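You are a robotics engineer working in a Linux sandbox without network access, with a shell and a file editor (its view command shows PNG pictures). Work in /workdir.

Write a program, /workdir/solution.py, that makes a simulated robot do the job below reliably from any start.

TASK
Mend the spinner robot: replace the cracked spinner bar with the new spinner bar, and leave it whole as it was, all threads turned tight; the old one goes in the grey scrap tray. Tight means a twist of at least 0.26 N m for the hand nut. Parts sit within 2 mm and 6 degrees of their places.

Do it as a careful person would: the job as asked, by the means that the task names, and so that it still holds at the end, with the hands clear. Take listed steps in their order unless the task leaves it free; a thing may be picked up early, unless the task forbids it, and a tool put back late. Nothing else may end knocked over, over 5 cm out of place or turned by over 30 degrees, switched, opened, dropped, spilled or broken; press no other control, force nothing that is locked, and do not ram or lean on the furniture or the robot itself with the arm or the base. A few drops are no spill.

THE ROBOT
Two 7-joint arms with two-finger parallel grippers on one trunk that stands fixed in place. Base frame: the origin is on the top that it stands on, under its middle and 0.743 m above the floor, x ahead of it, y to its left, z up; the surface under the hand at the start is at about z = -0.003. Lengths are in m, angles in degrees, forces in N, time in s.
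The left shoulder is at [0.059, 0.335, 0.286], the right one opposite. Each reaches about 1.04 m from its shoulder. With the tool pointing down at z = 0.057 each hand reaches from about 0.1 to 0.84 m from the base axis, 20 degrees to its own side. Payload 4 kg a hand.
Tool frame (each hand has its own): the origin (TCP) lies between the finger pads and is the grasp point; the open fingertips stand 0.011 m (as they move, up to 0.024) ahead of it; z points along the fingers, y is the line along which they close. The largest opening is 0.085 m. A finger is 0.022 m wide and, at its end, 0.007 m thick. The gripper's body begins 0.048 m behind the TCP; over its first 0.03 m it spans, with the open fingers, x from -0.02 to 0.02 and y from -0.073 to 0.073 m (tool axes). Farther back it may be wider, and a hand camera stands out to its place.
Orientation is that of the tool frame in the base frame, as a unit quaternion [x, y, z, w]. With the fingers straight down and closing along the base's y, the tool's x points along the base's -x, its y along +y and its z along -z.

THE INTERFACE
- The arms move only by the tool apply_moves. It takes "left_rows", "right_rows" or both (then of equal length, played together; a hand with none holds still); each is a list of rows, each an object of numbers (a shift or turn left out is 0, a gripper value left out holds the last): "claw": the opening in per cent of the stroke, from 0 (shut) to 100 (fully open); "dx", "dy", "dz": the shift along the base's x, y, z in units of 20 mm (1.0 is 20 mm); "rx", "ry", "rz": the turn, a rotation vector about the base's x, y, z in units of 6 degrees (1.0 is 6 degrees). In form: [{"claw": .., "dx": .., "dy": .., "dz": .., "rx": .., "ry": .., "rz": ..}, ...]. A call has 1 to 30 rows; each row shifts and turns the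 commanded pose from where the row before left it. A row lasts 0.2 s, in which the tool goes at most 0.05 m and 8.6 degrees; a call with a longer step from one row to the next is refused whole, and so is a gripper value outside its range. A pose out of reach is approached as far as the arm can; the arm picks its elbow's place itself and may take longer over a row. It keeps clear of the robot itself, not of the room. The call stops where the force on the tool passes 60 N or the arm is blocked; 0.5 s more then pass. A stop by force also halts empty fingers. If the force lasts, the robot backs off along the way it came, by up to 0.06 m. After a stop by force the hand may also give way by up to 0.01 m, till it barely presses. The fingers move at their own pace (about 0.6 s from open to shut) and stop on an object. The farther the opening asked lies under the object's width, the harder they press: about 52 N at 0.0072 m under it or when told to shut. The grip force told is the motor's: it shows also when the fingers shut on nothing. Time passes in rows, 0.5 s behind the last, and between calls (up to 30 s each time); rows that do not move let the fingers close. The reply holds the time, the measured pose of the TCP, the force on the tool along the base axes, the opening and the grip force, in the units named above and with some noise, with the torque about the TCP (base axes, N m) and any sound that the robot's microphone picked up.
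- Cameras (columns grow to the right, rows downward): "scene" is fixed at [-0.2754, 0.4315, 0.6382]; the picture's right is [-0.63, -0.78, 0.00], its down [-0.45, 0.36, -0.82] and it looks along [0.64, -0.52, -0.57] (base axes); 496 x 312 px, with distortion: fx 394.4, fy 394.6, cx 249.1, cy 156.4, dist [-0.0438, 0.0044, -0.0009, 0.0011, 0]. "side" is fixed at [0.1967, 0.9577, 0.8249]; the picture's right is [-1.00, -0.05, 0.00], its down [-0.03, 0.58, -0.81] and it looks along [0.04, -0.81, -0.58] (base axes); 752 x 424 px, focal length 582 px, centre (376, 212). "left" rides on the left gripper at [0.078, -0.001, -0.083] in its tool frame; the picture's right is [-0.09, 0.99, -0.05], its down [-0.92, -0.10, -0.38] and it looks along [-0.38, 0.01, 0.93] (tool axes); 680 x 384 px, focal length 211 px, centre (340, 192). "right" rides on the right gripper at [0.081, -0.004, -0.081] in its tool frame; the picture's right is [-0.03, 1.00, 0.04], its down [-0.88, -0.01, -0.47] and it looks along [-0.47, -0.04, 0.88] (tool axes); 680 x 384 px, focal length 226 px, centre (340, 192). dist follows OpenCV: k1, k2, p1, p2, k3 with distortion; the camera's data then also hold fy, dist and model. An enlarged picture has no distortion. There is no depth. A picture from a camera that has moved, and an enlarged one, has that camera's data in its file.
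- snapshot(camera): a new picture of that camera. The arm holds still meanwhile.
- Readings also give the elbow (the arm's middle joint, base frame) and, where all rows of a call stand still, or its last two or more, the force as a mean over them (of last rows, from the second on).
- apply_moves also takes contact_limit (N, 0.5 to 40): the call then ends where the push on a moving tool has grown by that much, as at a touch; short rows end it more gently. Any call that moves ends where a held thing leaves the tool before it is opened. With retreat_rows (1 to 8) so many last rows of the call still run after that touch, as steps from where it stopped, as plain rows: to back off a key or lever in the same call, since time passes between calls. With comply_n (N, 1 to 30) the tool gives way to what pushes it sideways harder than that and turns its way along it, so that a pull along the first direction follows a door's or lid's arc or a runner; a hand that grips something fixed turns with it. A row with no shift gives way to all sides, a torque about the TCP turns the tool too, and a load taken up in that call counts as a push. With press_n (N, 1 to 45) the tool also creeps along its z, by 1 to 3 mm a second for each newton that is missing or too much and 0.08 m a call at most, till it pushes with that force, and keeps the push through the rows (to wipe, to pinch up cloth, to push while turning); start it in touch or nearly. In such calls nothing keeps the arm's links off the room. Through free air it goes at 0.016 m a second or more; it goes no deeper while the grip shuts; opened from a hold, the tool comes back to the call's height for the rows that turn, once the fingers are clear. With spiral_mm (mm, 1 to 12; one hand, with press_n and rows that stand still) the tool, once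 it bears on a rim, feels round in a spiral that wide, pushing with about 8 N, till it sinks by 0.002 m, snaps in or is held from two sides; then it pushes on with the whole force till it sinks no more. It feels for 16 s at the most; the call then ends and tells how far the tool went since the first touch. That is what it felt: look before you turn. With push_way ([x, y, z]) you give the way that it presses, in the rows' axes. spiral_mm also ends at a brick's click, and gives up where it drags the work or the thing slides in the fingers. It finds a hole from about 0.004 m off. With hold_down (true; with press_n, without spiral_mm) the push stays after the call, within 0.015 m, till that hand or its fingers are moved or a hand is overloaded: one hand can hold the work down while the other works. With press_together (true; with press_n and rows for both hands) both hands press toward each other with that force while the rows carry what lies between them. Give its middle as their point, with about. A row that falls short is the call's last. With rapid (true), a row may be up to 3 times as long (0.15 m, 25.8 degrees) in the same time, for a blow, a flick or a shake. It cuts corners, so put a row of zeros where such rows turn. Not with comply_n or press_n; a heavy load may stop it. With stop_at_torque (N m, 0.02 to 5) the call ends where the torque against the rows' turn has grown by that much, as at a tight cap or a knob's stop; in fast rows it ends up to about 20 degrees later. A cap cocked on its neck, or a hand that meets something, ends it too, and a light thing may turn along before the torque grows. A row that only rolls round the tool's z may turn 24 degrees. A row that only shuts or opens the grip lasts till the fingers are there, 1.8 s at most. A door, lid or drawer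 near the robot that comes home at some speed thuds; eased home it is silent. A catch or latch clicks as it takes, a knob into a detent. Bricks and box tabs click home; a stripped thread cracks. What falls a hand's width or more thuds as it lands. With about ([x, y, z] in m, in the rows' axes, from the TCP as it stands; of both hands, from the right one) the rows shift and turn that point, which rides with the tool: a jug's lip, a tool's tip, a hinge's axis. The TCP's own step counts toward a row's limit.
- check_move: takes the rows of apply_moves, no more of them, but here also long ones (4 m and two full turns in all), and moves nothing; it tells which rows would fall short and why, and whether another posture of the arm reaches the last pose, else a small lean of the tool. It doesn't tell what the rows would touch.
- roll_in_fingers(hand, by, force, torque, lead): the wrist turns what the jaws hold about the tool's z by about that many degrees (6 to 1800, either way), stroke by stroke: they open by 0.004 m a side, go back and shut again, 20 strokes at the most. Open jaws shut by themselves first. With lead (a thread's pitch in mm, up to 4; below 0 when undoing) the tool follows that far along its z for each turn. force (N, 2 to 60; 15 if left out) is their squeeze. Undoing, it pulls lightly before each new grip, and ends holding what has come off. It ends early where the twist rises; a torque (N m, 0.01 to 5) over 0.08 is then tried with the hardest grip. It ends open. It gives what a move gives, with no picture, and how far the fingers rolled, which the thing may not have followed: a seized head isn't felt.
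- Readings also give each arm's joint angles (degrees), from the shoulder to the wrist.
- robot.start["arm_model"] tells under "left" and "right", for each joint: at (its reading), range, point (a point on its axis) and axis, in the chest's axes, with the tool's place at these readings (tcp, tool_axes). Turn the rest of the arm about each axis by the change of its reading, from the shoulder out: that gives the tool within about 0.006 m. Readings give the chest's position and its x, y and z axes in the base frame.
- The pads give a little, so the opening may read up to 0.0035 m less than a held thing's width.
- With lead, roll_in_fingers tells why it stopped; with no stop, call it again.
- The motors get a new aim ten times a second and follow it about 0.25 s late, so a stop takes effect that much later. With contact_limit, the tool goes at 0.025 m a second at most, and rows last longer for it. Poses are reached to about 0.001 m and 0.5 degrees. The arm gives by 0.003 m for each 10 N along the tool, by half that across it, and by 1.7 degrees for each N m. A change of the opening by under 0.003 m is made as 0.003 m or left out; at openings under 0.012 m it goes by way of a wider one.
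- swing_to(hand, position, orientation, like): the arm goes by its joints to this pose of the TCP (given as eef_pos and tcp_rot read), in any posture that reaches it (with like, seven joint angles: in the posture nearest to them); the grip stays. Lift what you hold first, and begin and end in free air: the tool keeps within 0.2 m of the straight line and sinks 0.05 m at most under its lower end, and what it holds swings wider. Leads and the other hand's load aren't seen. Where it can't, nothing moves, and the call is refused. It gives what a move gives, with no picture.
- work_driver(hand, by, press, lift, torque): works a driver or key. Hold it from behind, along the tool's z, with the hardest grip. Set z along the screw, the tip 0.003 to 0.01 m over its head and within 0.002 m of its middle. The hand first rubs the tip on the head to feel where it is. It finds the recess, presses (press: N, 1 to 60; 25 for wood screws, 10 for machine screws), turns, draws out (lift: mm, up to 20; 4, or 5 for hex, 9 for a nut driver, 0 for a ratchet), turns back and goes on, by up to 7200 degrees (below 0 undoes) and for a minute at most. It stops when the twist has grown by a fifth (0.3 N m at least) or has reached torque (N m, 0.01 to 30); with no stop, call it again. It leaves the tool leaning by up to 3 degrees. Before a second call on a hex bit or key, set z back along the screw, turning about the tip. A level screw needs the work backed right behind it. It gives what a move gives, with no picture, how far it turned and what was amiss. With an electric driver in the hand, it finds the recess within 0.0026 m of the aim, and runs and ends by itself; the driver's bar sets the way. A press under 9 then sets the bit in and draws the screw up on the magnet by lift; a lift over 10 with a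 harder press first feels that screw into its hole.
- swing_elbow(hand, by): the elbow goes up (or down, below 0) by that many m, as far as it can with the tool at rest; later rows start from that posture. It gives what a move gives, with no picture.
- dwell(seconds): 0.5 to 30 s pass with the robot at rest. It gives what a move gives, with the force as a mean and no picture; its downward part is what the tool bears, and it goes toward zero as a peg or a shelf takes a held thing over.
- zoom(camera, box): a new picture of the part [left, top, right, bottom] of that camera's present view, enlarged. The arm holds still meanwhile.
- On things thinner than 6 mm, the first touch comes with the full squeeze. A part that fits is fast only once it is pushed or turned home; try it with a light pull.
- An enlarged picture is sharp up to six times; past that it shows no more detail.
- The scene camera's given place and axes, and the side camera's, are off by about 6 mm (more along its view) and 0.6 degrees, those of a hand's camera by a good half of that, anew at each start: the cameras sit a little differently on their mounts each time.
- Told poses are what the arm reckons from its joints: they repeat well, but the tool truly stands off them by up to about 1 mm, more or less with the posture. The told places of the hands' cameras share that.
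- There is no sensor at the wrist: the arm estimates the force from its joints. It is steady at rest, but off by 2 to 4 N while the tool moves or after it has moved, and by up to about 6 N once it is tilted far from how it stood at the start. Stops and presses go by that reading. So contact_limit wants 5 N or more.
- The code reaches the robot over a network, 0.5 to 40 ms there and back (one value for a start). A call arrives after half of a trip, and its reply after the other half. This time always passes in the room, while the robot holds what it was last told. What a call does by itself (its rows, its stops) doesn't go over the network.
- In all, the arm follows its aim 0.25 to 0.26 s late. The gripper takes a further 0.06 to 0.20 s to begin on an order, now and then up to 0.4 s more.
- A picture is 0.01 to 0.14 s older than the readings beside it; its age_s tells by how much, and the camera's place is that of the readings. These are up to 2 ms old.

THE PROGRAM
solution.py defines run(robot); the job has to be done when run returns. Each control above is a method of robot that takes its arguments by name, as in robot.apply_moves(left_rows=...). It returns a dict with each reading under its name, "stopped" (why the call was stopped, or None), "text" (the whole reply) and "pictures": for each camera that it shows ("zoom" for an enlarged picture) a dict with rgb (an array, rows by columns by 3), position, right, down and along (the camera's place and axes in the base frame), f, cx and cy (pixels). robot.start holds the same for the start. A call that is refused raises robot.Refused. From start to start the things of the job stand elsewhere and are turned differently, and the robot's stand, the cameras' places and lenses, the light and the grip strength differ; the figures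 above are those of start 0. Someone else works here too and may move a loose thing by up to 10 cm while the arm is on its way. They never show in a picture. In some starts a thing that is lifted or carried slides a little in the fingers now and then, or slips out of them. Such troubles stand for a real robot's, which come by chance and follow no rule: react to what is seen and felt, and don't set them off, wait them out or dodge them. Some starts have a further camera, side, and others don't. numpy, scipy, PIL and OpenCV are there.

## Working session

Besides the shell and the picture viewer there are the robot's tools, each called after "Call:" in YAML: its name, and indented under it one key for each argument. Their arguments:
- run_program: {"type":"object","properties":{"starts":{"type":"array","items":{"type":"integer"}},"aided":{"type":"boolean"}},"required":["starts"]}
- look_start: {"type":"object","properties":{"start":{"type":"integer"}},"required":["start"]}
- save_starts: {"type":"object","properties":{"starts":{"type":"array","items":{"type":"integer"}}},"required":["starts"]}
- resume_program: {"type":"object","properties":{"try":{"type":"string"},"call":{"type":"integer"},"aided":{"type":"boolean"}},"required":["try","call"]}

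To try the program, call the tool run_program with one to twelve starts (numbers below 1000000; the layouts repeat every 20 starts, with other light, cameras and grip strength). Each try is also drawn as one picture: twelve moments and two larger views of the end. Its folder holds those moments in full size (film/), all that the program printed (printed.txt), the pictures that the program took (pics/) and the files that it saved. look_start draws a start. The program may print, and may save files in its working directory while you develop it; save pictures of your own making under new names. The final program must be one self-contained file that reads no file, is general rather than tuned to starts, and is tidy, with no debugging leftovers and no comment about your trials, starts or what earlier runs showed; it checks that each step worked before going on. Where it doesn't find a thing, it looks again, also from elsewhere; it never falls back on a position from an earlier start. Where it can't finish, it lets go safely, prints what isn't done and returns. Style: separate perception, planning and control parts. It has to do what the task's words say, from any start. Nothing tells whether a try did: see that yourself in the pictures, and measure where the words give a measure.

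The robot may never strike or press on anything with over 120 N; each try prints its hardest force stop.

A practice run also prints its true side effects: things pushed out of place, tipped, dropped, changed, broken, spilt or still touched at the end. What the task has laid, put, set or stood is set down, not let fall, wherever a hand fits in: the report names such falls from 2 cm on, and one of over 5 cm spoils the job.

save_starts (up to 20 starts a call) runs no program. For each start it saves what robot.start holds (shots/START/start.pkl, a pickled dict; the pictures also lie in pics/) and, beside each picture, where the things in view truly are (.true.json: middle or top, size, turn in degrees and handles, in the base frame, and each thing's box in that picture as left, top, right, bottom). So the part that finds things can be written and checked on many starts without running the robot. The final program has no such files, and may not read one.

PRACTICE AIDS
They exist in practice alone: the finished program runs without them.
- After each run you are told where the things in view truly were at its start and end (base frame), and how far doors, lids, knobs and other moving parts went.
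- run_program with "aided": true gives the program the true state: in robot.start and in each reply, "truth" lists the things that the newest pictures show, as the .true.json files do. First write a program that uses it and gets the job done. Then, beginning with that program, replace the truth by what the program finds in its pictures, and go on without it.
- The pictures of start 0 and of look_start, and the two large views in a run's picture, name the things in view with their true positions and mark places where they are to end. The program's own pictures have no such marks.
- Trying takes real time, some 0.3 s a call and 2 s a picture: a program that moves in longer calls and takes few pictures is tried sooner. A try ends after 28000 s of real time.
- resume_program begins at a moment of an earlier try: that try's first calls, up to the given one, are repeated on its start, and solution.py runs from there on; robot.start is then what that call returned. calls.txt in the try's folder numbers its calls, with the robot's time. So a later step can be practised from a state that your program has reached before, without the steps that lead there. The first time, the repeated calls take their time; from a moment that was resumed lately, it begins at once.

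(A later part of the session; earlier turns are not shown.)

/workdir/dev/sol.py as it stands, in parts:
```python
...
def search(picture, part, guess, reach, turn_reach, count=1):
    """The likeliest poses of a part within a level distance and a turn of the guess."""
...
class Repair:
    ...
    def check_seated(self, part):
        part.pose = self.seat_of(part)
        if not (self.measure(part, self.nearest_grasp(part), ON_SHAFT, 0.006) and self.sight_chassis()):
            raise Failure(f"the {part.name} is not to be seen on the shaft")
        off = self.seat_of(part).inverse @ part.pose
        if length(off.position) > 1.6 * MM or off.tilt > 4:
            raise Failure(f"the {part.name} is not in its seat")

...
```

Call:
run_program:
  starts: [0,2,3,5,7,9]
  aided: true

```text
start 0: the program ran to its end; ended at 734 s after 482 calls; force stops 0; side effects: none; picture: runs/018_start0/film.png
truly, at the start (base frame, m): spinner robot middle [0.357, 0.003, 0.055], turned -48.0 degrees; new spinner bar middle [0.223, 0.175, 0.011], turned -124.0 degrees; clamp collar middle [0.361, 0.006, 0.073], turned -48.0 degrees; hand nut middle [0.361, 0.006, 0.086], turned -48.0 degrees; shaft cap middle [0.361, 0.006, 0.104], turned -48.0 degrees; cracked spinner bar middle [0.361, 0.006, 0.063], turned -48.0 degrees; grey scrap tray top [0.362, -0.211, 0.009], turned 73.0 degrees; scrap tray middle [0.362, -0.211, 0.018], turned 73.0 degrees; spinner robot leaflet middle [0.614, -0.001, 0.129], turned -88.0 degrees; spinner work board middle [0.345, -0.017, 0.001], turned -95.0 degrees; grease tin middle [0.637, -0.481, 0.014], turned -69.0 degrees
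truly, at the end (base frame, m): spinner robot middle [0.368, 0.003, 0.055], turned -41.0 degrees; new spinner bar middle [0.372, 0.006, 0.063], turned -42.0 degrees; clamp collar middle [0.372, 0.006, 0.073], turned -45.0 degrees; hand nut middle [0.372, 0.006, 0.086], turned -81.0 degrees; shaft cap middle [0.372, 0.006, 0.104], turned 167.0 degrees; cracked spinner bar middle [0.373, -0.211, 0.017], turned -109.0 degrees; grey scrap tray top [0.372, -0.213, 0.009], turned 71.0 degrees; spinner work board middle [0.36, -0.019, 0.001], turned -97.0 degrees; spinner robot leaflet middle [0.614, -0.001, 0.129], turned -88.0 degrees; scrap tray middle [0.372, -0.213, 0.018], turned 71.0 degrees; insulating tape roll middle [0.637, 0.462, 0.006], turned -97.0 degrees
The spinner robot is mended.

start 2: the program ran to its end; ended at 861 s after 584 calls; force stops 1, the hardest at 60 N; side effects: spinner board was pushed out of place; picture: runs/018_start2/film.png
truly, at the start (base frame, m): spinner robot middle [0.35, 0.022, 0.052], turned -94.0 degrees; new spinner bar middle [0.248, 0.187, 0.011], turned -89.0 degrees; clamp collar middle [0.355, 0.021, 0.07], turned -94.0 degrees; hand nut middle [0.355, 0.021, 0.082], turned -94.0 degrees; shaft cap middle [0.355, 0.021, 0.1], turned -94.0 degrees; cracked spinner bar middle [0.355, 0.021, 0.06], turned -94.0 degrees; grey scrap tray top [0.323, -0.166, 0.008], turned 84.0 degrees; spinner robot leaflet middle [0.572, -0.026, 0.127], turned -91.0 degrees; scrap tray middle [0.323, -0.166, 0.017], turned 84.0 degrees; spinner work board middle [0.3, 0.028, -0.001], turned -98.0 degrees
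truly, at the end (base frame, m): spinner robot middle [0.395, 0.037, 0.044], turned -89.0 degrees; new spinner bar middle [0.4, 0.037, 0.052], turned -89.0 degrees; clamp collar middle [0.4, 0.038, 0.062], turned -93.0 degrees; hand nut middle [0.401, 0.037, 0.075], turned -178.0 degrees; shaft cap middle [0.297, 0.211, 0.012], turned -39.0 degrees; cracked spinner bar middle [0.207, -0.09, 0.015], turned -105.0 degrees; grey scrap tray top [0.206, -0.095, 0.008], turned 75.0 degrees; spinner robot leaflet middle [0.572, -0.026, 0.127], turned -91.0 degrees; spinner work board middle [0.214, 0.1, -0.001], turned -107.0 degrees; scrap tray middle [0.206, -0.095, 0.017], turned 75.0 degrees; grease tin middle [0.606, -0.45, 0.011], turned -50.0 degrees; battery charger middle [0.54, -0.63, 0.013], turned -112.0 degrees
Trying to turn the hand nut on tight: the fingers did not close on the nut.
Trying to turn the hand nut on tight: the nut is not in its seat.
Trying to turn the hand nut on tight: the fingers did not close on the nut.
Trying to turn the hand nut on tight: the fingers did not close on the nut.
Not done: turn the hand nut on tight; push the cap home.

start 3: the program ran to its end; ended at 685 s after 459 calls; force stops 0; side effects: none; picture: runs/018_start3/film.png
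truly, at the start (base frame, m): spinner robot middle [0.308, -0.055, 0.058], turned -69.0 degrees; new spinner bar middle [0.291, 0.209, 0.016], turned -3.0 degrees; clamp collar middle [0.313, -0.053, 0.077], turned -69.0 degrees; hand nut middle [0.313, -0.053, 0.09], turned -69.0 degrees; shaft cap middle [0.313, -0.053, 0.109], turned -69.0 degrees; cracked spinner bar middle [0.313, -0.053, 0.067], turned -69.0 degrees; grey scrap tray top [0.368, -0.281, 0.012], turned -96.0 degrees; scrap tray middle [0.368, -0.281, 0.022], turned -96.0 degrees; spinner robot leaflet middle [0.585, -0.099, 0.132], turned -93.0 degrees; grease tin middle [0.57, -0.551, 0.018], turned -131.0 degrees; spinner work board middle [0.311, -0.062, 0.004], turned -92.0 degrees
truly, at the end (base frame, m): spinner robot middle [0.309, -0.057, 0.058], turned -69.0 degrees; new spinner bar middle [0.314, -0.056, 0.067], turned -69.0 degrees; clamp collar middle [0.314, -0.056, 0.077], turned -76.0 degrees; hand nut middle [0.314, -0.055, 0.09], turned 53.0 degrees; shaft cap middle [0.314, -0.055, 0.109], turned -166.0 degrees; cracked spinner bar middle [0.37, -0.282, 0.02], turned -96.0 degrees; grey scrap tray top [0.368, -0.282, 0.012], turned -96.0 degrees; spinner work board middle [0.311, -0.064, 0.004], turned -92.0 degrees; spinner robot leaflet middle [0.585, -0.099, 0.132], turned -93.0 degrees; scrap tray middle [0.368, -0.282, 0.022], turned -96.0 degrees; battery charger middle [0.496, -0.735, 0.017], turned -96.0 degrees; grease tin middle [0.57, -0.551, 0.018], turned -131.0 degrees
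The spinner robot is mended.

start 5: the program ran to its end; ended at 812 s after 565 calls; force stops 0; side effects: none; picture: runs/018_start5/film.png
truly, at the start (base frame, m): spinner robot middle [0.264, 0.0, 0.054], turned -78.0 degrees; new spinner bar middle [0.183, 0.199, 0.012], turned 58.0 degrees; clamp collar middle [0.269, 0.001, 0.072], turned -78.0 degrees; hand nut middle [0.269, 0.001, 0.085], turned -78.0 degrees; shaft cap middle [0.269, 0.001, 0.103], turned -78.0 degrees; cracked spinner bar middle [0.269, 0.001, 0.062], turned -78.0 degrees; grey scrap tray top [0.353, -0.214, 0.008], turned 101.0 degrees; scrap tray middle [0.353, -0.214, 0.017], turned 101.0 degrees; spinner robot leaflet middle [0.578, 0.006, 0.128], turned -91.0 degrees; grease tin middle [0.648, -0.453, 0.014], turned -30.0 degrees; spinner work board middle [0.303, -0.009, 0.0], turned -88.0 degrees; insulating tape roll middle [0.604, 0.478, 0.005], turned -117.0 degrees
truly, at the end (base frame, m): spinner robot middle [0.287, 0.011, 0.054], turned 133.0 degrees; new spinner bar middle [0.284, 0.008, 0.062], turned -47.0 degrees; clamp collar middle [0.284, 0.008, 0.072], turned 138.0 degrees; hand nut middle [0.284, 0.007, 0.085], turned 119.0 degrees; shaft cap middle [0.284, 0.007, 0.103], turned 158.0 degrees; cracked spinner bar middle [0.362, -0.223, 0.016], turned -81.0 degrees; grey scrap tray top [0.361, -0.224, 0.008], turned 100.0 degrees; spinner work board middle [0.316, -0.016, 0.0], turned -89.0 degrees; spinner robot leaflet middle [0.578, 0.006, 0.128], turned -91.0 degrees; scrap tray middle [0.361, -0.224, 0.017], turned 100.0 degrees; grease tin middle [0.648, -0.453, 0.014], turned -30.0 degrees
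Trying to undo the hand nut: the fingers did not close on the nut.
Trying to turn the hand nut on tight: the nut is not in its seat.
The spinner robot is mended.

start 7: the program ran to its end; ended at 641 s after 444 calls; force stops 0; side effects: none; picture: runs/018_start7/film.png
truly, at the start (base frame, m): spinner robot middle [0.355, 0.142, 0.057], turned -92.0 degrees; new spinner bar middle [0.364, 0.377, 0.015], turned 178.0 degrees; clamp collar middle [0.36, 0.141, 0.075], turned -92.0 degrees; hand nut middle [0.36, 0.141, 0.088], turned -92.0 degrees; shaft cap middle [0.36, 0.141, 0.106], turned -92.0 degrees; cracked spinner bar middle [0.36, 0.141, 0.065], turned -92.0 degrees; grey scrap tray top [0.352, -0.11, 0.012], turned 83.0 degrees; spinner robot leaflet middle [0.6, 0.025, 0.131], turned -89.0 degrees; scrap tray middle [0.352, -0.11, 0.021], turned 83.0 degrees; spinner work board middle [0.32, 0.114, 0.003], turned -97.0 degrees; insulating tape roll middle [0.673, 0.486, 0.008], turned -43.0 degrees
truly, at the end (base frame, m): spinner robot middle [0.357, 0.14, 0.057], turned -92.0 degrees; new spinner bar middle [0.362, 0.14, 0.065], turned 88.0 degrees; clamp collar middle [0.362, 0.14, 0.075], turned -90.0 degrees; hand nut middle [0.362, 0.14, 0.088], turned 30.0 degrees; shaft cap middle [0.362, 0.14, 0.106], turned 178.0 degrees; cracked spinner bar middle [0.355, -0.108, 0.019], turned -97.0 degrees; grey scrap tray top [0.354, -0.112, 0.012], turned 83.0 degrees; spinner work board middle [0.322, 0.113, 0.003], turned -97.0 degrees; spinner robot leaflet middle [0.6, 0.025, 0.131], turned -89.0 degrees; scrap tray middle [0.354, -0.112, 0.021], turned 83.0 degrees; battery charger middle [0.549, -0.561,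 0.017], turned -105.0 degrees; grease tin middle [0.619, -0.442, 0.016], turned -77.0 degrees
The spinner robot is mended.

start 9: the program ran to its end; ended at 821 s after 554 calls; force stops 0; side effects: none; picture: runs/018_start9/film.png
truly, at the start (base frame, m): spinner robot middle [0.373, -0.004, 0.051], turned -86.0 degrees; new spinner bar middle [0.233, 0.202, 0.008], turned 13.0 degrees; clamp collar middle [0.378, -0.004, 0.07], turned -86.0 degrees; hand nut middle [0.378, -0.004, 0.083], turned -86.0 degrees; shaft cap middle [0.378, -0.004, 0.102], turned -86.0 degrees; cracked spinner bar middle [0.378, -0.004, 0.06], turned -86.0 degrees; grey scrap tray top [0.396, -0.237, 0.004], turned -98.0 degrees; scrap tray middle [0.396, -0.237, 0.014], turned -98.0 degrees; spinner robot leaflet middle [0.622, 0.014, 0.124], turned -89.0 degrees; spinner work board middle [0.352, -0.03, -0.004], turned -92.0 degrees; grease tin middle [0.629, -0.523, 0.01], turned -62.0 degrees
truly, at the end (base frame, m): spinner robot middle [0.376, -0.003, 0.051], turned -117.0 degrees; new spinner bar middle [0.381, -0.006, 0.06], turned -117.0 degrees; clamp collar middle [0.38, -0.005, 0.07], turned -119.0 degrees; hand nut middle [0.381, -0.006, 0.083], turned 107.0 degrees; shaft cap middle [0.381, -0.006, 0.102], turned -48.0 degrees; cracked spinner bar middle [0.398, -0.238, 0.012], turned -98.0 degrees; grey scrap tray top [0.397, -0.238, 0.004], turned -98.0 degrees; spinner work board middle [0.353, -0.031, -0.004], turned -92.0 degrees; spinner robot leaflet middle [0.622, 0.014, 0.124], turned -89.0 degrees; scrap tray middle [0.397, -0.238, 0.014], turned -98.0 degrees; grease tin middle [0.629, -0.523, 0.01], turned -62.0 degrees
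Trying to fit the new bar: the right arm was stopped: stopped in row 5 (right hand): the held thing left the tool; the commanded pose is now the measured one.
Trying to turn the hand nut on tight: the nut is not in its seat.
Trying to push the cap home: the fingers did not close on the cap.
The spinner robot is mended.
```

```bash
cd /workdir && cat > dev/lg.sh <<'EOF'
#!/bin/bash
# lg.sh run from to [grep]
awk -v a=$2 -v b=$3 '{n=substr($1,2)+0; if(n>=a&&n<=b)print}' /workdir/runs/$1/log.txt | grep -E "${4:-.}" | sed -E 's/J \[[^]]*\]//; s/play<//; s/stopped in row ([0-9]+) \((left|right) hand\):/STOP\1/; s/the force on the tool changed by as much.*/touch/; s/ +/ /g' | cut -c1-${W:-170}
EOF
chmod +x dev/lg.sh; for s in 2 5 9; do echo == $s; grep -E '\] (chassis|nut|done|EXC|seated|put)' runs/018_start$s/log.txt | sed 's/ l\[.*//; s/  */ /g' | awk '{k=$3; if(k=="chassis"){ if($NF!=last) print; last=$NF} else print}' | cut -c1-110 | tr '\n' ';' | cut -c1-4200; echo; done
```

```text
== 2
[22 t40] done survey;[25 t51] chassis True [354. 23.4 43.5] y-93.8;[54 t90] done remove_cap;[62 t98] nut [ 0. 0. 32.7] y0.1;[73 t111] nut [ 0. -0. 33.] y19.8;[88 t150] chassis True [355. 23.2 43.5] y-93.9;[92 t154] nut [ 0. -0. 35.8] y20.1;[112 t197] nut [ 0. -0. 37.8] y20.4;[128 t237] chassis True [354.7 23.5 43.5] y-94.7;[132 t240] nut [ 0. -0. 40.5] y21.1;[144 t271] chassis True [354.8 23.9 43.5] y-94.8;[148 t274] nut [ 0. 0. 41.1] y-159.0;[158 t286] chassis True [355.1 23.3 43.5] y-94.7;[160 t288] chassis True [355.1 23.6 43.5] y-94.8;[169 t302] done remove_nut;[191 t331] done remove_collar;[218 t369] done scrap_old_bar;[250 t415] chassis True [355. 22.9 42.1] y-94.7;[257 t426] put new bar [-0.2 0.7 -0.1] y179.7;[264 t430] seated new bar [-0.6 0.5 -0.1] y-0.0;[264 t430] done fit_new_bar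;[280 t454] chassis True [354.6 23.6 42.1] y-94.8;[287 t465] put collar [0.5 0.2 1.4] y0.2;[294 t470] seated collar [-0.1 0.7 0.8] y0.0;[294 t470] done fit_collar;[304 t482] EXC fit_nut Failure('the fingers did not close on the nut');[332 t520] put nut [ 0.6 0.7 10. ] y0.1;[336 t526] chassis True [355.1 23.7 42.1] y-95.2;[340 t529] nut [ 0. 0. 41.6] y0.9;[360 t573] nut [ 0. 0. 39.5] y1.4;[376 t613] chassis True [352.7 23.1 42.1] y-95.1;[380 t616] nut [ 0. 0. 37.1] y2.2;[395 t656] chassis True [343.9 31.9 42.1] y-92.6;[403 t663] nut [ 0. 0. 34.9] y-1.3;[409 t674] chassis True [342.3 33.1 42.1] y-92.7;[413 t678] nut [ 0. 0. 34.2] y179.2;[460 t720] chassis True [341.6 34.1 42.1] y-93.9;[460 t720] EXC check_seated Failure('the nut is not in its seat');[460 t720] EXC fit_nut Failure('the nut is not in its seat');[470 t733] nut [ 0. 0. 33.1] y30.2;[558 t820] EXC fit_nut Failure('the fingers did not close on the nut');[568 t832] chassis True [395.1 39. 42.1] y88.9;[571 t838] chassis True [397. 39.2 42.1] y88.4;[575 t846] nut [-0. -0. 38.6] y30.9;[579 t854] EXC fit_nut Failure('the fingers did not close on the nut');

== 5
[22 t41] done survey;[25 t52] chassis True [268.2 0.4 44.3] y-77.6;[31 t60] chassis True [268.3 1.5 44.3] y-77.5;[43 t77] chassis True [265.8 5.7 44.3] y-78.2;[45 t78] chassis True [266.1 5.7 44.3] y-78.1;[54 t94] done remove_cap;[58 t102] chassis True [265.8 5.7 44.3] y-78.2;[62 t106] nut [-0. 0. 34.] y-0.1;[73 t118] nut [ 0. -0. 33.9] y20.0;[88 t157] chassis True [266.1 4.2 44.3] y-78.1;[92 t161] nut [ 0. 0. 36.2] y19.8;[100 t183] EXC remove_nut Failure('the fingers did not close on the nut');[105 t188] chassis True [269.9 1.9 44.3] y-106.8;[109 t192] nut [-0. -0. 37.1] y8.2;[116 t201] chassis True [269.9 1.7 44.3] y-106.9;[120 t204] nut [ 0. 0. 37.2] y27.8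;[135 t244] chassis True [269.3 1.9 44.3] y-107.2;[139 t248] nut [-0. 0. 39.2] y28.3;[159 t292] nut [-0. 0. 41.4] y27.6;[178 t334] nut [-0. 0. 40.1] y26.3;[202 t367] done remove_nut;[206 t371] chassis True [269.2 1.7 44.3] y-107.3;[223 t390] done remove_collar;[227 t394] chassis True [269. 2.2 44.3] y-107.2;[235 t403] chassis True [269.1 2.3 44.3] y-107.3;[250 t426] done scrap_old_bar;[282 t473] chassis True [269.3 1.9 43.8] y-107.1;[289 t484] put new bar [-0.4 -0.2 1.1] y179.9;[296 t489] seated new bar [-0.3 -0.4 1. ] y-0.1;[296 t489] done fit_new_bar;[313 t511] chassis True [269. 2.5 43.8] y-107.3;[320 t521] put collar [0.1 0.3 0.3] y-0.0;[327 t526] seated collar [0.4 0.2 0. ] y0.0;[327 t526] done fit_collar;[350 t551] put nut [-0. 0.4 7.6] y-0.1;[358 t561] nut [-0. -0. 40.3] y-0.0;[374 t600] chassis True [276.9 6.2 43.8] y-97.5;[382 t608] nut [-0. 0. 38.] y9.0;[397 t647] chassis True [276.3 6.5 43.8] y-97.9;[401 t651] nut [-0. 0. 35.5] y9.0;[410 t665] nut [-0. 0. 35.] y-170.9;[481 t730] chassis True [284.5 7.6 43.8] y-96.5;[481 t730] EXC check_seated Failure('the nut is not in its seat');[481 t730] EXC fit_nut Failure('the nut is not in its seat');[491 t744] nut [-0. 0. 33.2] y14.2;[518 t766] chassis True [284.1 7.7 43.8] y133.0;[518 t766] seated nut [ 1.2 -0.1 0.9] y-25.0;[518 t766] done fit_nut;[533 t782] chassis True [284.4 7.8 43.8] y132.9;[540 t790] put cap [-0.1 -0.5 1.6] y120.2;[563 t809] chassis True [282.9 7.7 43.8] y133.0;[563 t809] seated cap [-0.9 0.4 0.2] y-0.0;[563 t809] done fit_cap;

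== 9
[22 t40] done survey;[25 t51] chassis True [377.9 -4.3 40.9] y-85.6;[43 t76] chassis True [375.4 1.3 40.9] y-85.7;[54 t90] done remove_cap;[62 t99] nut [ 0. -0. 34.9] y0.0;[69 t108] chassis True [375.5 1.1 40.9] y-85.8;[73 t112] nut [ 0. 0. 35.1] y20.6;[88 t152] chassis True [377.1 1.2 40.9] y-86.6;[92 t155] nut [ 0. -0. 37.3] y22.0;[107 t195] chassis True [376.9 0.3 40.9] y-87.0;[111 t199] nut [ 0. -0. 39.8] y20.0;[126 t239] chassis True [377.1 -0.5 40.9] y-86.7;[130 t242] nut [-0. 0. 42.4] y21.9;[146 t276] nut [ 0. -0. 43.4] y-151.8;[155 t296] chassis True [377.1 -1.3 40.9] y-86.8;[159 t300] nut [ 0. 0. 43.9] y-158.3;[163 t306] chassis True [377.2 -1.2 40.9] y-86.7;[169 t313] chassis True [377.3 -1.2 40.9] y-86.6;[171 t315] chassis True [377.2 -1.4 40.9] y-86.7;[180 t327] done remove_nut;[201 t351] done remove_collar;[228 t389] done scrap_old_bar;[257 t431] EXC put_on_shaft Failure('the right arm was stopped: stopped in row 5 (right hand): the held thing ;[257 t431] EXC fit_new_bar Failure('the right arm was stopped: stopped in row 5 (right hand): the held thing l;[276 t465] chassis True [376.7 -2.6 42. ] y-86.9;[283 t476] put new bar [ 0.3 -0.5 0.8] y-180.0;[290 t480] seated new bar [0. 0.2 0.8] y-0.0;[290 t480] done fit_new_bar;[306 t503] chassis True [377.6 -1.9 42. ] y-86.7;[313 t514] put collar [-0.6 0.5 -1.3] y-0.0;[320 t518] seated collar [ 0. -0. -0.4] y2.3;[320 t518] done fit_collar;[342 t542] put nut [0.3 0.3 7.9] y0.1;[346 t547] chassis True [378.1 -2.2 42. ] y-87.0;[350 t550] nut [-0. 0. 43.1] y1.8;[370 t594] nut [-0. 0. 40.5] y1.8;[386 t634] chassis True [378.4 -2.9 42. ] y-87.1;[390 t638] nut [-0. 0. 38.] y2.5;[406 t672] nut [-0. -0. 36.1] y-176.9;[468 t730] chassis True [378.8 -5.4 42. ] y-93.3;[468 t730] EXC check_seated Failure('the nut is not in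 its seat');[468 t730] EXC fit_nut Failure('the nut is not in its seat');[474 t737] chassis True [379. -4.9 42. ] y-93.2;[478 t741] nut [-0. -0. 34.9] y-10.4;[492 t754] chassis True [380.3 -5.8 42. ] y-117.0;[492 t754] seated nut [ 0.6 1.4 -0.3] y20.0;[492 t754] done fit_nut;[502 t765] EXC fit_cap Failure('the fingers did not close on the cap');[530 t800] put cap [-0.5 0.2 -0.2] y29.8;[552 t819] seated cap [-0.4 0.1 -1.1] y-0.0;[552 t819] done fit_cap;
```

View /workdir/runs/018_start2/film.png

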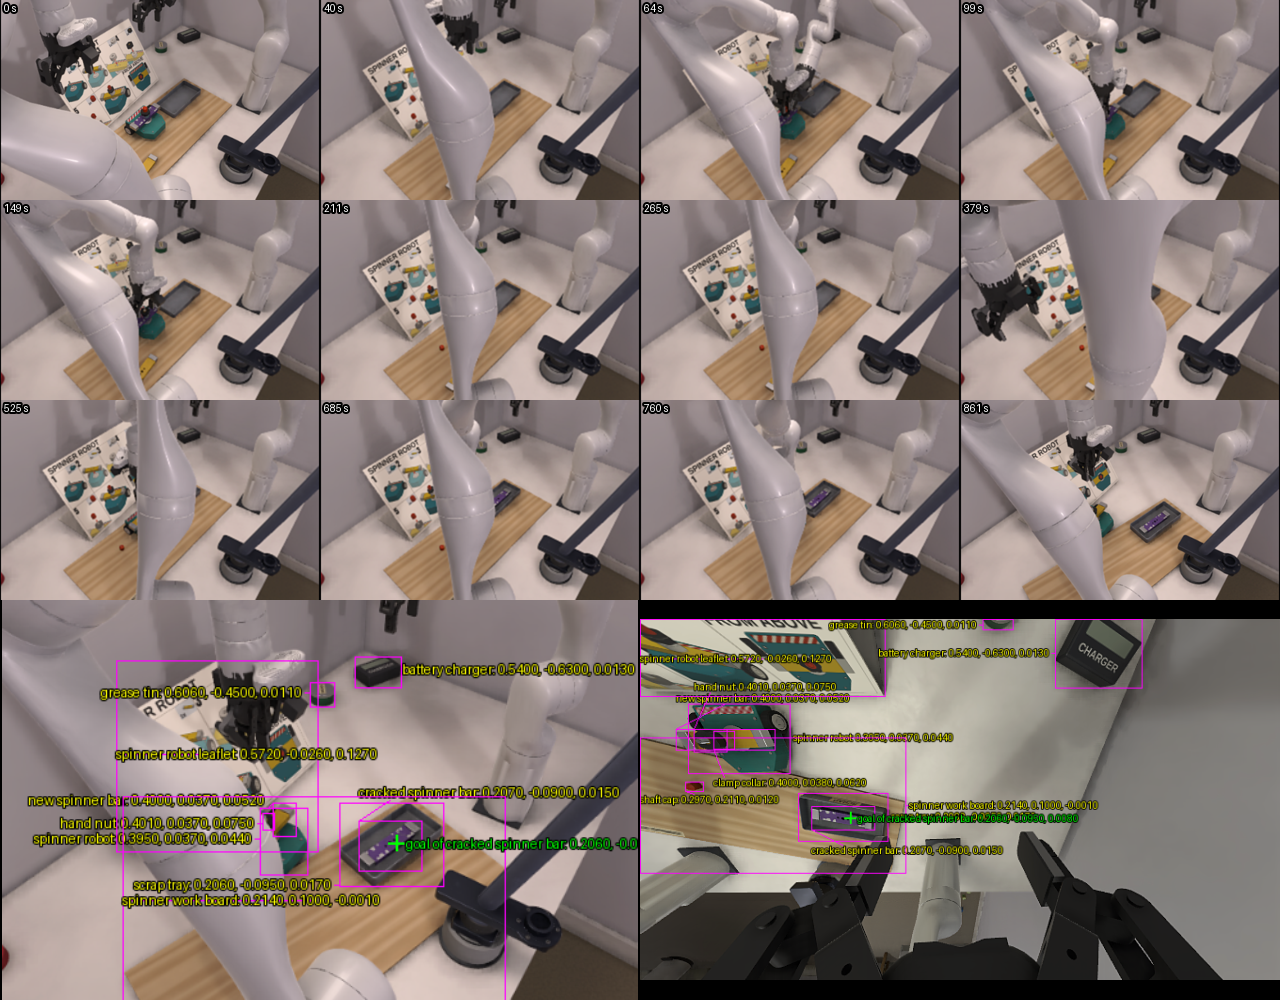

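```bash
cd /workdir && cat > dev/tq.py <<'EOF'
import re,sys
for run in sys.argv[1:]:
    print('==',run); out=[]
    for l in open(f'/workdir/runs/{run}/log.txt'):
        if 'tighten_nut' in l and ' F [' in l:
            n=l.split()[0][1:]; tz=re.search(r'Tz (\S+)',l)[1]; gap=float(re.search(r'gap (\S+) J',l)[1])*1000; F=re.search(r' F \[([^\]]*)\]',l)[1].split(', ')
            if 'grip' in l: out.append(f'\n [{n}] grip {gap:.1f}:'); g0=gap
            elif 'press<' in l: out.append(f'press {F[2]} {tz} |')
            elif 'release' in l or 'turn_back' in l: out.append(f'(open {tz})')
            else: out.append(tz+(f'g{gap:.1f}' if abs(gap-g0)>0.5 else ''))
        elif re.search(r'\] (EXC|seated nut|fit .*check_seated.* nut)',l): out.append('\n   '+re.sub(' +',' ',l.strip())[:130])
    print(*out)
EOF
python3 dev/tq.py 018_start{0,2,3,5,7,9}
```

```text
== 018_start0

 [399] grip 31.6: press 36.2 0.06 | 0.18 0.07 0.12 0.17 0.04 0.11 0.05 0.04 -0.05 -0.03 0.08 0.1 0.07 0.08 0.03 0.08 0.07 -0.05 (open 0.03) (open 0.07) 
 [421] grip 31.6: press 33.7 0.03 | 0.07 0.07 0.0 0.07 0.06 0.17 0.42 0.69 (open 0.02) (open 0.0) 
   [435 t686] fit measure<check_seated<fit_nut<attempt nut [371.7 6.5 80.5] y-21.2 l[-0. 0.] sup 0.99 
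   [438 t688] fit measure<check_seated<fit_nut<attempt nut [371.8 6.4 79.5] y-21.2 l[-0.7 -0.2] sup 0.90 
   [439 t688] seated nut [ 1. -0.2 1.1] y19.6 l[-0.4 -0.6]
== 018_start2

   [304 t482] EXC fit_nut Failure('the fingers did not close on the nut') 
 [414] grip 31.2: press 36.5 -0.1 | 0.01 0.01 0.01 -0.12 -0.04 -0.02 0.0 0.02 -0.18 0.03 -0.08 -0.11 -0.09 -0.06 -0.13 -0.18 -0.05 -0.03 (open -0.19) 
 [435] grip 31.2: press 35.8 -0.15 | -0.19 -0.18 -0.15 -0.09 -0.14 0.0 0.03 -0.04 -0.06 -0.02 -0.03 -0.02 0.13 0.36 0.54 (open -0.31) (open -0.24) 
   [456 t718] fit measure<check_seated<fit_nut<attempt nut [341.3 33.7 77. ] y-63.7 l[0. 0.2] sup 0.99 
   [459 t720] fit measure<check_seated<fit_nut<attempt nut [341.2 33.7 76.2] y-63.7 l[-0.1 0.8] sup 0.92 
   [460 t720] EXC check_seated Failure('the nut is not in its seat') 
   [460 t720] EXC fit_nut Failure('the nut is not in its seat') 
 [471] grip 31.2: press 36.7 -0.21 | 0.7 0.9 1.12 0.92 0.87 0.98 0.83 1.04 0.73 0.91 1.05 1.18 0.94 1.23 1.23 1.12 0.97 1.39 (open -0.17) 
 [492] grip 31.7: press 36.5 0.04 | 1.1 0.94 0.94 1.06 1.31 0.93 1.07 1.09 1.1 1.0 0.84 1.09g32.4 1.14g32.4 1.17g32.4 0.87g32.4 0.76g32.4 1.19g32.9 0.86g33.1 (open -0.08) (open -0.05) 
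 [514] grip 33.1: press 36.4 0.19 | 1.22 0.99 1.08 1.13g33.6 0.9g34.1 0.96g34.1 0.97g34.1 0.91g35.5 0.45g35.5 0.36g34.8 -0.19g32.4 0.58g30.7 0.66g30.7 0.52g30.7 0.15g30.7 0.36g30.7 0.72g30.7 0.47g31.2 (open -0.17) (open -0.14) 
 [536] grip 31.2: press 36.9 -0.14 | 1.15 0.96 1.28 0.94 0.9 1.44 1.12g31.9 1.22g31.9 1.25g32.9 1.02g33.1 1.04g33.1 1.1g33.6 1.17g33.6 1.16g34.1 0.85g34.8 0.34g29.5 0.27g24.7 -0.12g0.0 (open -0.17) (open -0.27) 
 [558] grip 0.0: 
   [558 t820] EXC fit_nut Failure('the fingers did not close on the nut') 
   [579 t854] EXC fit_nut Failure('the fingers did not close on the nut')
== 018_start3

 [375] grip 32.3: press 34.7 -0.05 | 0.1 -0.08 0.0 0.05 0.14 0.1 0.09 0.09 0.08 0.09 0.17 0.04 -0.01 -0.03 0.08 0.18 0.15 0.06 (open 0.15) (open 0.19) 
 [397] grip 32.3: press 32.2 0.16 | 0.16 0.13 0.14 0.37 0.53 0.75 (open -0.13) (open -0.14) 
   [409 t637] fit measure<check_seated<fit_nut<attempt nut [314.7 -55.5 83.6] y-66.7 l[ 0. -0.] sup 0.96 
   [412 t639] fit measure<check_seated<fit_nut<attempt nut [314.7 -55.6 82.5] y-66.7 l[-0.8 -0.3] sup 0.92 
   [413 t639] seated nut [ 1.4 -0. 0.2] y1.7 l[ 0. -0.9]
== 018_start5

   [100 t183] EXC remove_nut Failure('the fingers did not close on the nut') 
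 [411] grip 31.7: press 37.2 -0.22 | -0.02 -0.18 -0.04 -0.06 -0.02 -0.01 -0.02 -0.19 -0.04 -0.21 -0.15 -0.06 -0.24 -0.06 -0.14 -0.18 -0.06 -0.21 (open -0.12) (open -0.12) 
 [433] grip 31.7: press 36.5 -0.21 | -0.06 -0.17 -0.07 -0.07 -0.11 -0.14 -0.13 -0.23 -0.17 -0.24 -0.11 -0.05 -0.05 -0.18 -0.24 -0.06 -0.14 -0.08 (open -0.37) 
 [454] grip 35.2: press 40.9 -0.36 | -0.11 -0.13 -0.04g34.4 -0.26g34.4 0.03g34.4 -0.06g34.4 -0.14g34.4 -0.25g34.4 -0.04g34.4 -0.13g34.4 -0.18g34.4 -0.03g34.4 -0.11g34.4 -0.16g34.4 0.06g33.3 0.19g32.0 0.43g32.0 (open -0.07) (open -0.19) 
   [477 t728] fit measure<check_seated<fit_nut<attempt nut [282.6 7.6 81.3] y-89.7 l[-0. 0.] sup 0.61 
   [480 t730] fit measure<check_seated<fit_nut<attempt nut [284.2 7.8 78.3] y-82.3 l[0.4 0.6] sup 0.91 
   [481 t730] EXC check_seated Failure('the nut is not in its seat') 
   [481 t730] EXC fit_nut Failure('the nut is not in its seat') 
 [492] grip 32.0: press 39.7 -0.17 | 0.65 0.3 0.66 0.44 0.35 0.23 0.73 0.76 0.39 0.34 0.44 0.69 0.46 0.48 0.48 1.15 (open -0.17) (open -0.18) 
   [514 t764] fit measure<check_seated<fit_nut<attempt nut [284.1 7.1 79. ] y-121.6 l[-0.2 0.2] sup 0.95 
   [517 t766] fit measure<check_seated<fit_nut<attempt nut [283.9 7.3 78.3] y-121.5 l[0. 0.9] sup 0.91 
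   [518 t766] seated nut [ 1.2 -0.1 0.9] y-25.0 l[-0.9 -0.1]
== 018_start7

 [341] grip 31.6: press 41.4 0.08 | 0.18 0.08 -0.03 -0.03 0.07 0.0 -0.08 -0.02 0.03 0.02 -0.05 0.05 0.05 0.08 0.14 0.0 0.02 0.05 (open 0.02) (open 0.07) 
 [363] grip 31.6: press 38.0 0.05 | 0.06 0.04 0.05 0.16 -0.04 -0.08 0.01 0.02 0.19 -0.06 0.0 0.09 0.04 0.03 0.07 0.03 0.13 0.0 (open -0.04) 
 [384] grip 31.6: press 41.2 -0.02 | 0.05 -0.03 0.02 0.31 0.35 0.61 (open 0.03) (open -0.05) 
   [396 t592] fit measure<check_seated<fit_nut<attempt nut [361.1 139.6 81.9] y-90.2 l[-0. -0.2] sup 0.92 
   [399 t594] fit measure<check_seated<fit_nut<attempt nut [361.3 139.7 81.5] y-90.3 l[ 0.1 -0.7] sup 0.89 
   [400 t594] seated nut [ 0.5 -0.1 0.8] y1.7 l[0.7 0.1]
== 018_start9

   [257 t431] EXC put_on_shaft Failure('the right arm was stopped: stopped in row 5 (right hand): the held thing left the tool; the c 
   [257 t431] EXC fit_new_bar Failure('the right arm was stopped: stopped in row 5 (right hand): the held thing left the tool; the co 
 [407] grip 32.7: press 33.6 0.14 | 0.2 0.15 0.13 0.26 0.12 0.19 0.09 0.13 0.13 0.17 0.2 0.24 0.13 0.15 0.09 0.2 0.15 0.09 (open 0.18) 
 [428] grip 32.7: press 34.2 0.18 | 0.11 0.07 0.11 0.16 0.11 0.14 0.16 0.1 0.04 0.04 0.06 0.14 0.05 0.12 0.09 0.12 0.11 0.06 (open 0.0) (open 0.07) 
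 [450] grip 32.7: press 32.4 0.05 | 0.16 0.18 0.17 0.12 0.41 0.4 0.39 0.71 (open 0.07) (open 0.06) 
   [464 t728] fit measure<check_seated<fit_nut<attempt nut [378.8 -4.9 76.6] y-104.0 l[-0.1 -0. ] sup 0.95 
   [467 t730] fit measure<check_seated<fit_nut<attempt nut [378.8 -5. 76.1] y-104.0 l[-0.9 -0. ] sup 0.91 
   [468 t730] EXC check_seated Failure('the nut is not in its seat') 
   [468 t730] EXC fit_nut Failure('the nut is not in its seat') 
 [479] grip 32.7: press 27.1 -0.26 | 0.57 -0.1 0.74 (open 0.12) (open -0.13) 
   [488 t752] fit measure<check_seated<fit_nut<attempt nut [380.4 -5.4 76.8] y-73.3 l[-0.2 -0.2] sup 0.95 
   [491 t754] fit measure<check_seated<fit_nut<attempt nut [380.4 -5.6 76.6] y-73.2 l[-0.9 -0.4] sup 0.91 
   [492 t754] seated nut [ 0.6 1.4 -0.3] y20.0 l[ 0.5 -0.9] 
   [502 t765] EXC fit_cap Failure('the fingers did not close on the cap')
```

```bash
cd /workdir && grep -E '^\[(9[3-9]|100) ' runs/018_start5/log.txt | sed -E 's/ +/ /g; s/play<//' | cut -c1-190; echo; grep -E '^\[3(8[1-9]|9[0-5]) ' runs/018_start2/log.txt | sed -E 's/ +/ /g; s/play<//' | cut -c1-190
```

```text
[93 t162] l set_gap<grip<stroke [265.6 4.4 105.9] y-177.9 l[0.1 0.2] F [-3.1, -0.6, 0.5] Tz 0.02 gap 0.032 J [ 28 34 -41 114 31 44 90] 
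[94 t166] l stroke<undo_nut<remove_nut [267.6 4.4 106.1] y1.7 l[-0. 0.1] F [1.1, 4.2, 10.6] Tz -0.27 gap 0.032 J [ 63 27 8 115 -6 39 -53] 
[95 t170] l turn_back<stroke<undo_nut [266.3 4.4 105.3] y-178.2 l[-0. 0.3] F [-1.5, 0.1, 0.9] Tz -0.14 gap 0.0547 J [ 28 34 -41 114 31 44 90] 
[96 t172] l set_gap<grip<stroke [266.2 4.2 105. ] y-178.1 l[0.1 0.3] F [-0.8, 0.5, 0.1] Tz -0.12 gap 0.032 J [ 28 34 -41 113 31 44 90] 
[97 t176] l stroke<undo_nut<remove_nut [266.6 4.1 105.4] y1.8 l[ 0. -0.2] F [0.1, 2.1, 6.3] Tz -0.22 gap 0.032 J [ 65 27 10 115 -7 39 -52] 
[98 t181] l turn_back<stroke<undo_nut [266. 4.3 105.2] y-178.1 l[-0. 0.1] F [-0.3, -0.5, -0.9] Tz 0.01 gap 0.0547 J [ 29 33 -40 114 30 44 91] 
[99 t181] l turn_back<stroke<undo_nut [265.7 4.3 107.2] y-178.1 l[-0. 0.1] F [-0.8, -0.7, -1.0] Tz -0.16 gap 0.0547 J [ 29 33 -40 114 30 44 91] 
[100 t183] l set_gap<grip<stroke [266.1 2. 109.4] y-178.2 l[-0.3 -0. ] F [-1.1, -3.3, 1.2] Tz -0.14 gap 0.036 J [ 29 33 -40 113 30 44 91] 
[100 t183] EXC remove_nut Failure('the fingers did not close on the nut')

[381 t618] l set_gap<grip<stroke [352.7 22.5 105.4] y27.1 l[-0.2 -0.1] F [0.8, -2.8, 3.8] Tz -0.01 gap 0.0312 J [ 56 31 14 108 -10 42 -63] 
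[382 t622] l stroke<run_nut_down<fit_nut [354.9 23.3 104.6] y-152.5 l[ 0.2 -0.1] F [3.7, 1.0, 8.5] Tz -0.04 gap 0.0312 J [ 21 37 -37 106 29 47 79] 
[383 t626] l turn_back<stroke<run_nut_down [353.1 22.9 104.5] y27.3 l[-0.2 -0.2] F [0.7, 1.3, -0.8] Tz -0.19 gap 0.054 J [ 56 31 13 108 -10 42 -64] 
[384 t627] l set_gap<grip<stroke [353.1 22.7 104.8] y27.2 l[-0.3 -0.2] F [1.5, -0.8, -1.9] Tz -0.18 gap 0.0312 J [ 56 31 13 108 -10 42 -64] 
[385 t631] l stroke<run_nut_down<fit_nut [354.2 23.2 104.3] y-152.7 l[0.3 0.1] F [2.2, 0.2, 5.8] Tz 0.02 gap 0.0312 J [ 21 37 -37 106 30 48 79] 
[386 t635] l turn_back<stroke<run_nut_down [353. 23.3 105.2] y27.5 l[-0.3 -0.1] F [1.3, -0.3, 0.0] Tz -0.12 gap 0.054 J [ 54 30 12 108 -9 42 -65] 
[387 t636] l turn_back<stroke<run_nut_down [353.1 22.9 102.7] y27.2 l[-0.3 -0.1] F [1.1, 0.4, 0.1] Tz -0.15 gap 0.054 J [ 54 31 11 108 -9 42 -65] 
[388 t638] l set_gap<grip<stroke [353.2 22.8 102.6] y27.1 l[-0.4 -0.1] F [1.2, 0.5, 0.4] Tz -0.18 gap 0.0312 J [ 54 31 11 108 -9 42 -65] 
[389 t641] l stroke<run_nut_down<fit_nut [353.8 23.2 102. ] y-152.8 l[0.3 0.4] F [0.8, 1.2, 6.4] Tz 0.0 gap 0.0312 J [ 21 37 -38 106 30 47 79] 
[390 t646] l turn_back<stroke<run_nut_down [352.9 23. 102.6] y27.1 l[-0.1 0.3] F [1.2, -0.2, -0.4] Tz -0.12 gap 0.054 J [ 54 31 12 108 -9 42 -64] 
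[391 t647] l set_gap<grip<stroke [353. 22.9 102.3] y27.3 l[-0.1 0.3] F [2.2, 0.4, 0.0] Tz 0.0 gap 0.0312 J [ 54 31 12 108 -9 42 -65] 
[392 t651] l stroke<run_nut_down<fit_nut [353.9 23.1 101.5] y-152.5 l[ 0.2 -0.2] F [0.8, 2.5, 6.1] Tz -0.13 gap 0.0312 J [ 20 37 -38 107 31 47 77] 
[393 t655] l turn_back<stroke<run_nut_down [353.1 23.2 101.9] y27.2 l[-0.2 -0.1] F [1.7, 1.1, 0.1] Tz -0.13 gap 0.054 J [ 53 31 10 108 -8 42 -66] 
[394 t656] l move<travel<go [352.6 22.9 142.8] y27.2 l[0.2 0.2] F [0.4, -0.5, -0.4] Tz -0.21 gap 0.054 J [ 54 27 11 105 -7 49 -67] 
[395 t656] chassis True [343.9 31.9 42.1] y-92.6 l[0. 0.]
```

```bash
cd /workdir
python3 - <<'EOF'
import re
for run in ('016_start0','018_start5','018_start2','018_start0'):
    T={int(l.split()[0]):float(l.split()[1]) for l in open(f'runs/{run}/calls.txt') if l[0].isdigit()}
    out=[]; last=None
    for l in open(f'runs/{run}/log.txt'):
        n=int(l.split()[0][1:])
        if 'turn_back' in l and T[n]-T[n-1]>2: out.append(f'{n}:{T[n]-T[n-1]:.1f}')
        elif 'play<stroke' in l: out.append(f's{T[n]-T[n-1]:.1f}')
        elif 'grip<stroke' in l or 'grip<tigh' in l: out.append('g'+re.search(r'gap 0.0(\S+) J',l)[1] if 'gap 0.0 ' not in l else 'g0')
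        elif '] chassis' in l and out and not out[-1].endswith('\n'): out.append(re.sub(' +',' ',l.split('True')[-1].split(' l[')[0])+'\n')
    print(run); print(*out)
EOF
```

```text
016_start0
g316 s1.3  [360.6 8.1 45.3] y-48.2
 g316 s3.0 72:3.5 g316 s2.8 75:3.6 g316 s2.7 78:3.4 g316 s2.9 82:3.4  [360.8 8.4 45.3] y-48.0
 g316 s2.9 91:3.6 g316 s2.8 94:3.2 g281
018_start5
g317 s1.7 65:2.1  [266. 5.2 44.3] y-78.2
 g317 s3.7 76:4.3 g317 s3.8 79:4.3 g317 s3.9 82:4.3 g317 s3.7 86:4.2  [266.1 4.2 44.3] y-78.1
 g32 s3.7 95:4.4 g32 s3.7 98:4.8 g36  [269.9 1.9 44.3] y-106.8
 g317 s1.7 112:2.1  [269.9 1.7 44.3] y-106.9
 g317 s3.7 123:4.5 g317 s3.8 126:4.3 g317 s3.7 130:4.3 g317 s3.7 133:4.4  [269.3 1.9 44.3] y-107.2
 g32 s3.7 142:4.1 g317 s3.7 146:4.3 g32 s3.7 149:4.3 g32 s3.7 152:4.3  [269.1 2. 44.3] y-107.2
 g317 s3.7 162:4.3 g32 s3.7 165:4.3 g32 s3.7 169:4.1 g32 s3.7 172:4.3  [269.1 1.9 44.3] y-107.2
 g32 s3.7 361:4.1 g32 s3.7 365:4.1 g344 s3.8 368:4.1 g352 s3.7 371:4.3  [276.9 6.2 43.8] y-97.5
 g317 s3.7 385:4.1 g32 s3.7 388:4.3 g317 s3.7 392:4.3 g317 s3.7 395:4.4  [276.3 6.5 43.8] y-97.9
 g317 s3.7 404:4.2  [276.4 6.5 43.8] y-97.9
 g317 431:4.9 g317 453:4.7 g352  [284.5 7.6 43.8] y-96.5
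 g32  [284.1 7.7 43.8] y133.0

018_start2
g312 s1.7 65:2.4  [354.5 22.8 43.5] y-93.8
 g312 s3.7 76:4.3 g312 s3.8 79:4.3 g312 s3.7 82:4.4 g312 s3.7 86:4.4  [355. 23.2 43.5] y-93.9
 g312 s3.7 95:4.3 g312 s3.8 98:4.1 g312 s3.7 101:4.4 g312 s3.7 105:4.3  [355.2 23.2 43.5] y-93.9
 g312 s3.7 115:4.3 g312 s3.7 118:4.5 g312 s3.8 121:4.2 g312 s3.7 125:4.4  [354.7 23.5 43.5] y-94.7
 g312 s3.7 135:4.1 g312 s3.7 139:4.2 g312 s3.8 142:4.3  [354.8 23.9 43.5] y-94.8
 g312 s3.7 343:4.1 g312 s3.7 347:4.1 g312 s3.8 350:4.1 g312 s3.7 354:4.4  [354.1 23. 42.1] y-95.2
 g312 s3.7 363:4.3 g312 s3.7 367:4.3 g312 s3.8 370:4.1 g312 s3.7 374:4.4  [352.7 23.1 42.1] y-95.1
 g312 s3.9 383:4.3 g312 s3.7 386:4.4 g312 s3.7 390:4.6 g312 s3.7 393:4.3  [343.9 31.9 42.1] y-92.6
 g312 s3.7 406:4.3  [342.3 33.1 42.1] y-92.7
 g312 434:4.7 g312  [341.6 34.1 42.1] y-93.9
 g312 491:4.9 g317 512:4.8 g331 534:4.7 g312 556:4.1 g0 [563 t825] chassis False [340.8 33.9 42.1] y-93.9
 g312 s3.7 g072
018_start0
g316 s1.7 65:2.3  [361.5 6.8 45.9] y-48.0
 g316 s3.7 76:4.3 g316 s3.7 80:4.1 g316 s3.7 83:4.2 g316 s3.7 86:4.3  [361.4 6.9 45.9] y-48.1
 g316 s3.7 96:4.2 g316 s3.7 99:4.3 g316 s3.7 102:4.1 g316 s3.7 106:4.1  [361.6 6.6 45.9] y-48.2
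 g316 s3.7 115:4.3 g316 s3.8 118:4.1 g316 s3.7 121:4.3 g316 s3.7 125:4.3  [361.8 6.7 45.9] y-48.3
 g316 s3.7 134:4.3 g316 s3.7 137:4.3 g316 s3.7 141:4.1  [362.2 6. 45.9] y-48.3
 g316 s3.8 328:4.3 g316 s3.7 331:4.3 g316 s3.7 335:4.1 g316 s3.8 338:4.3  [361.9 4.7 44.8] y-50.1
 g316 s3.7 348:4.2 g316 s3.7 351:4.1 g316 s3.7 355:4.4 g316 s3.7 358:4.1  [361.6 4.4 44.8] y-50.2
 g316 s3.7 368:4.4 g32 s3.7 371:4.1 g316 s3.7 375:4.3 g348 s3.7 378:4.4  [371.2 7.9 44.8] y-40.1
 g316 s3.7 392:4.1  [371.2 7.3 44.8] y-40.8
 g316 419:4.9 g316  [371.8 6.7 44.8] y-41.2
```

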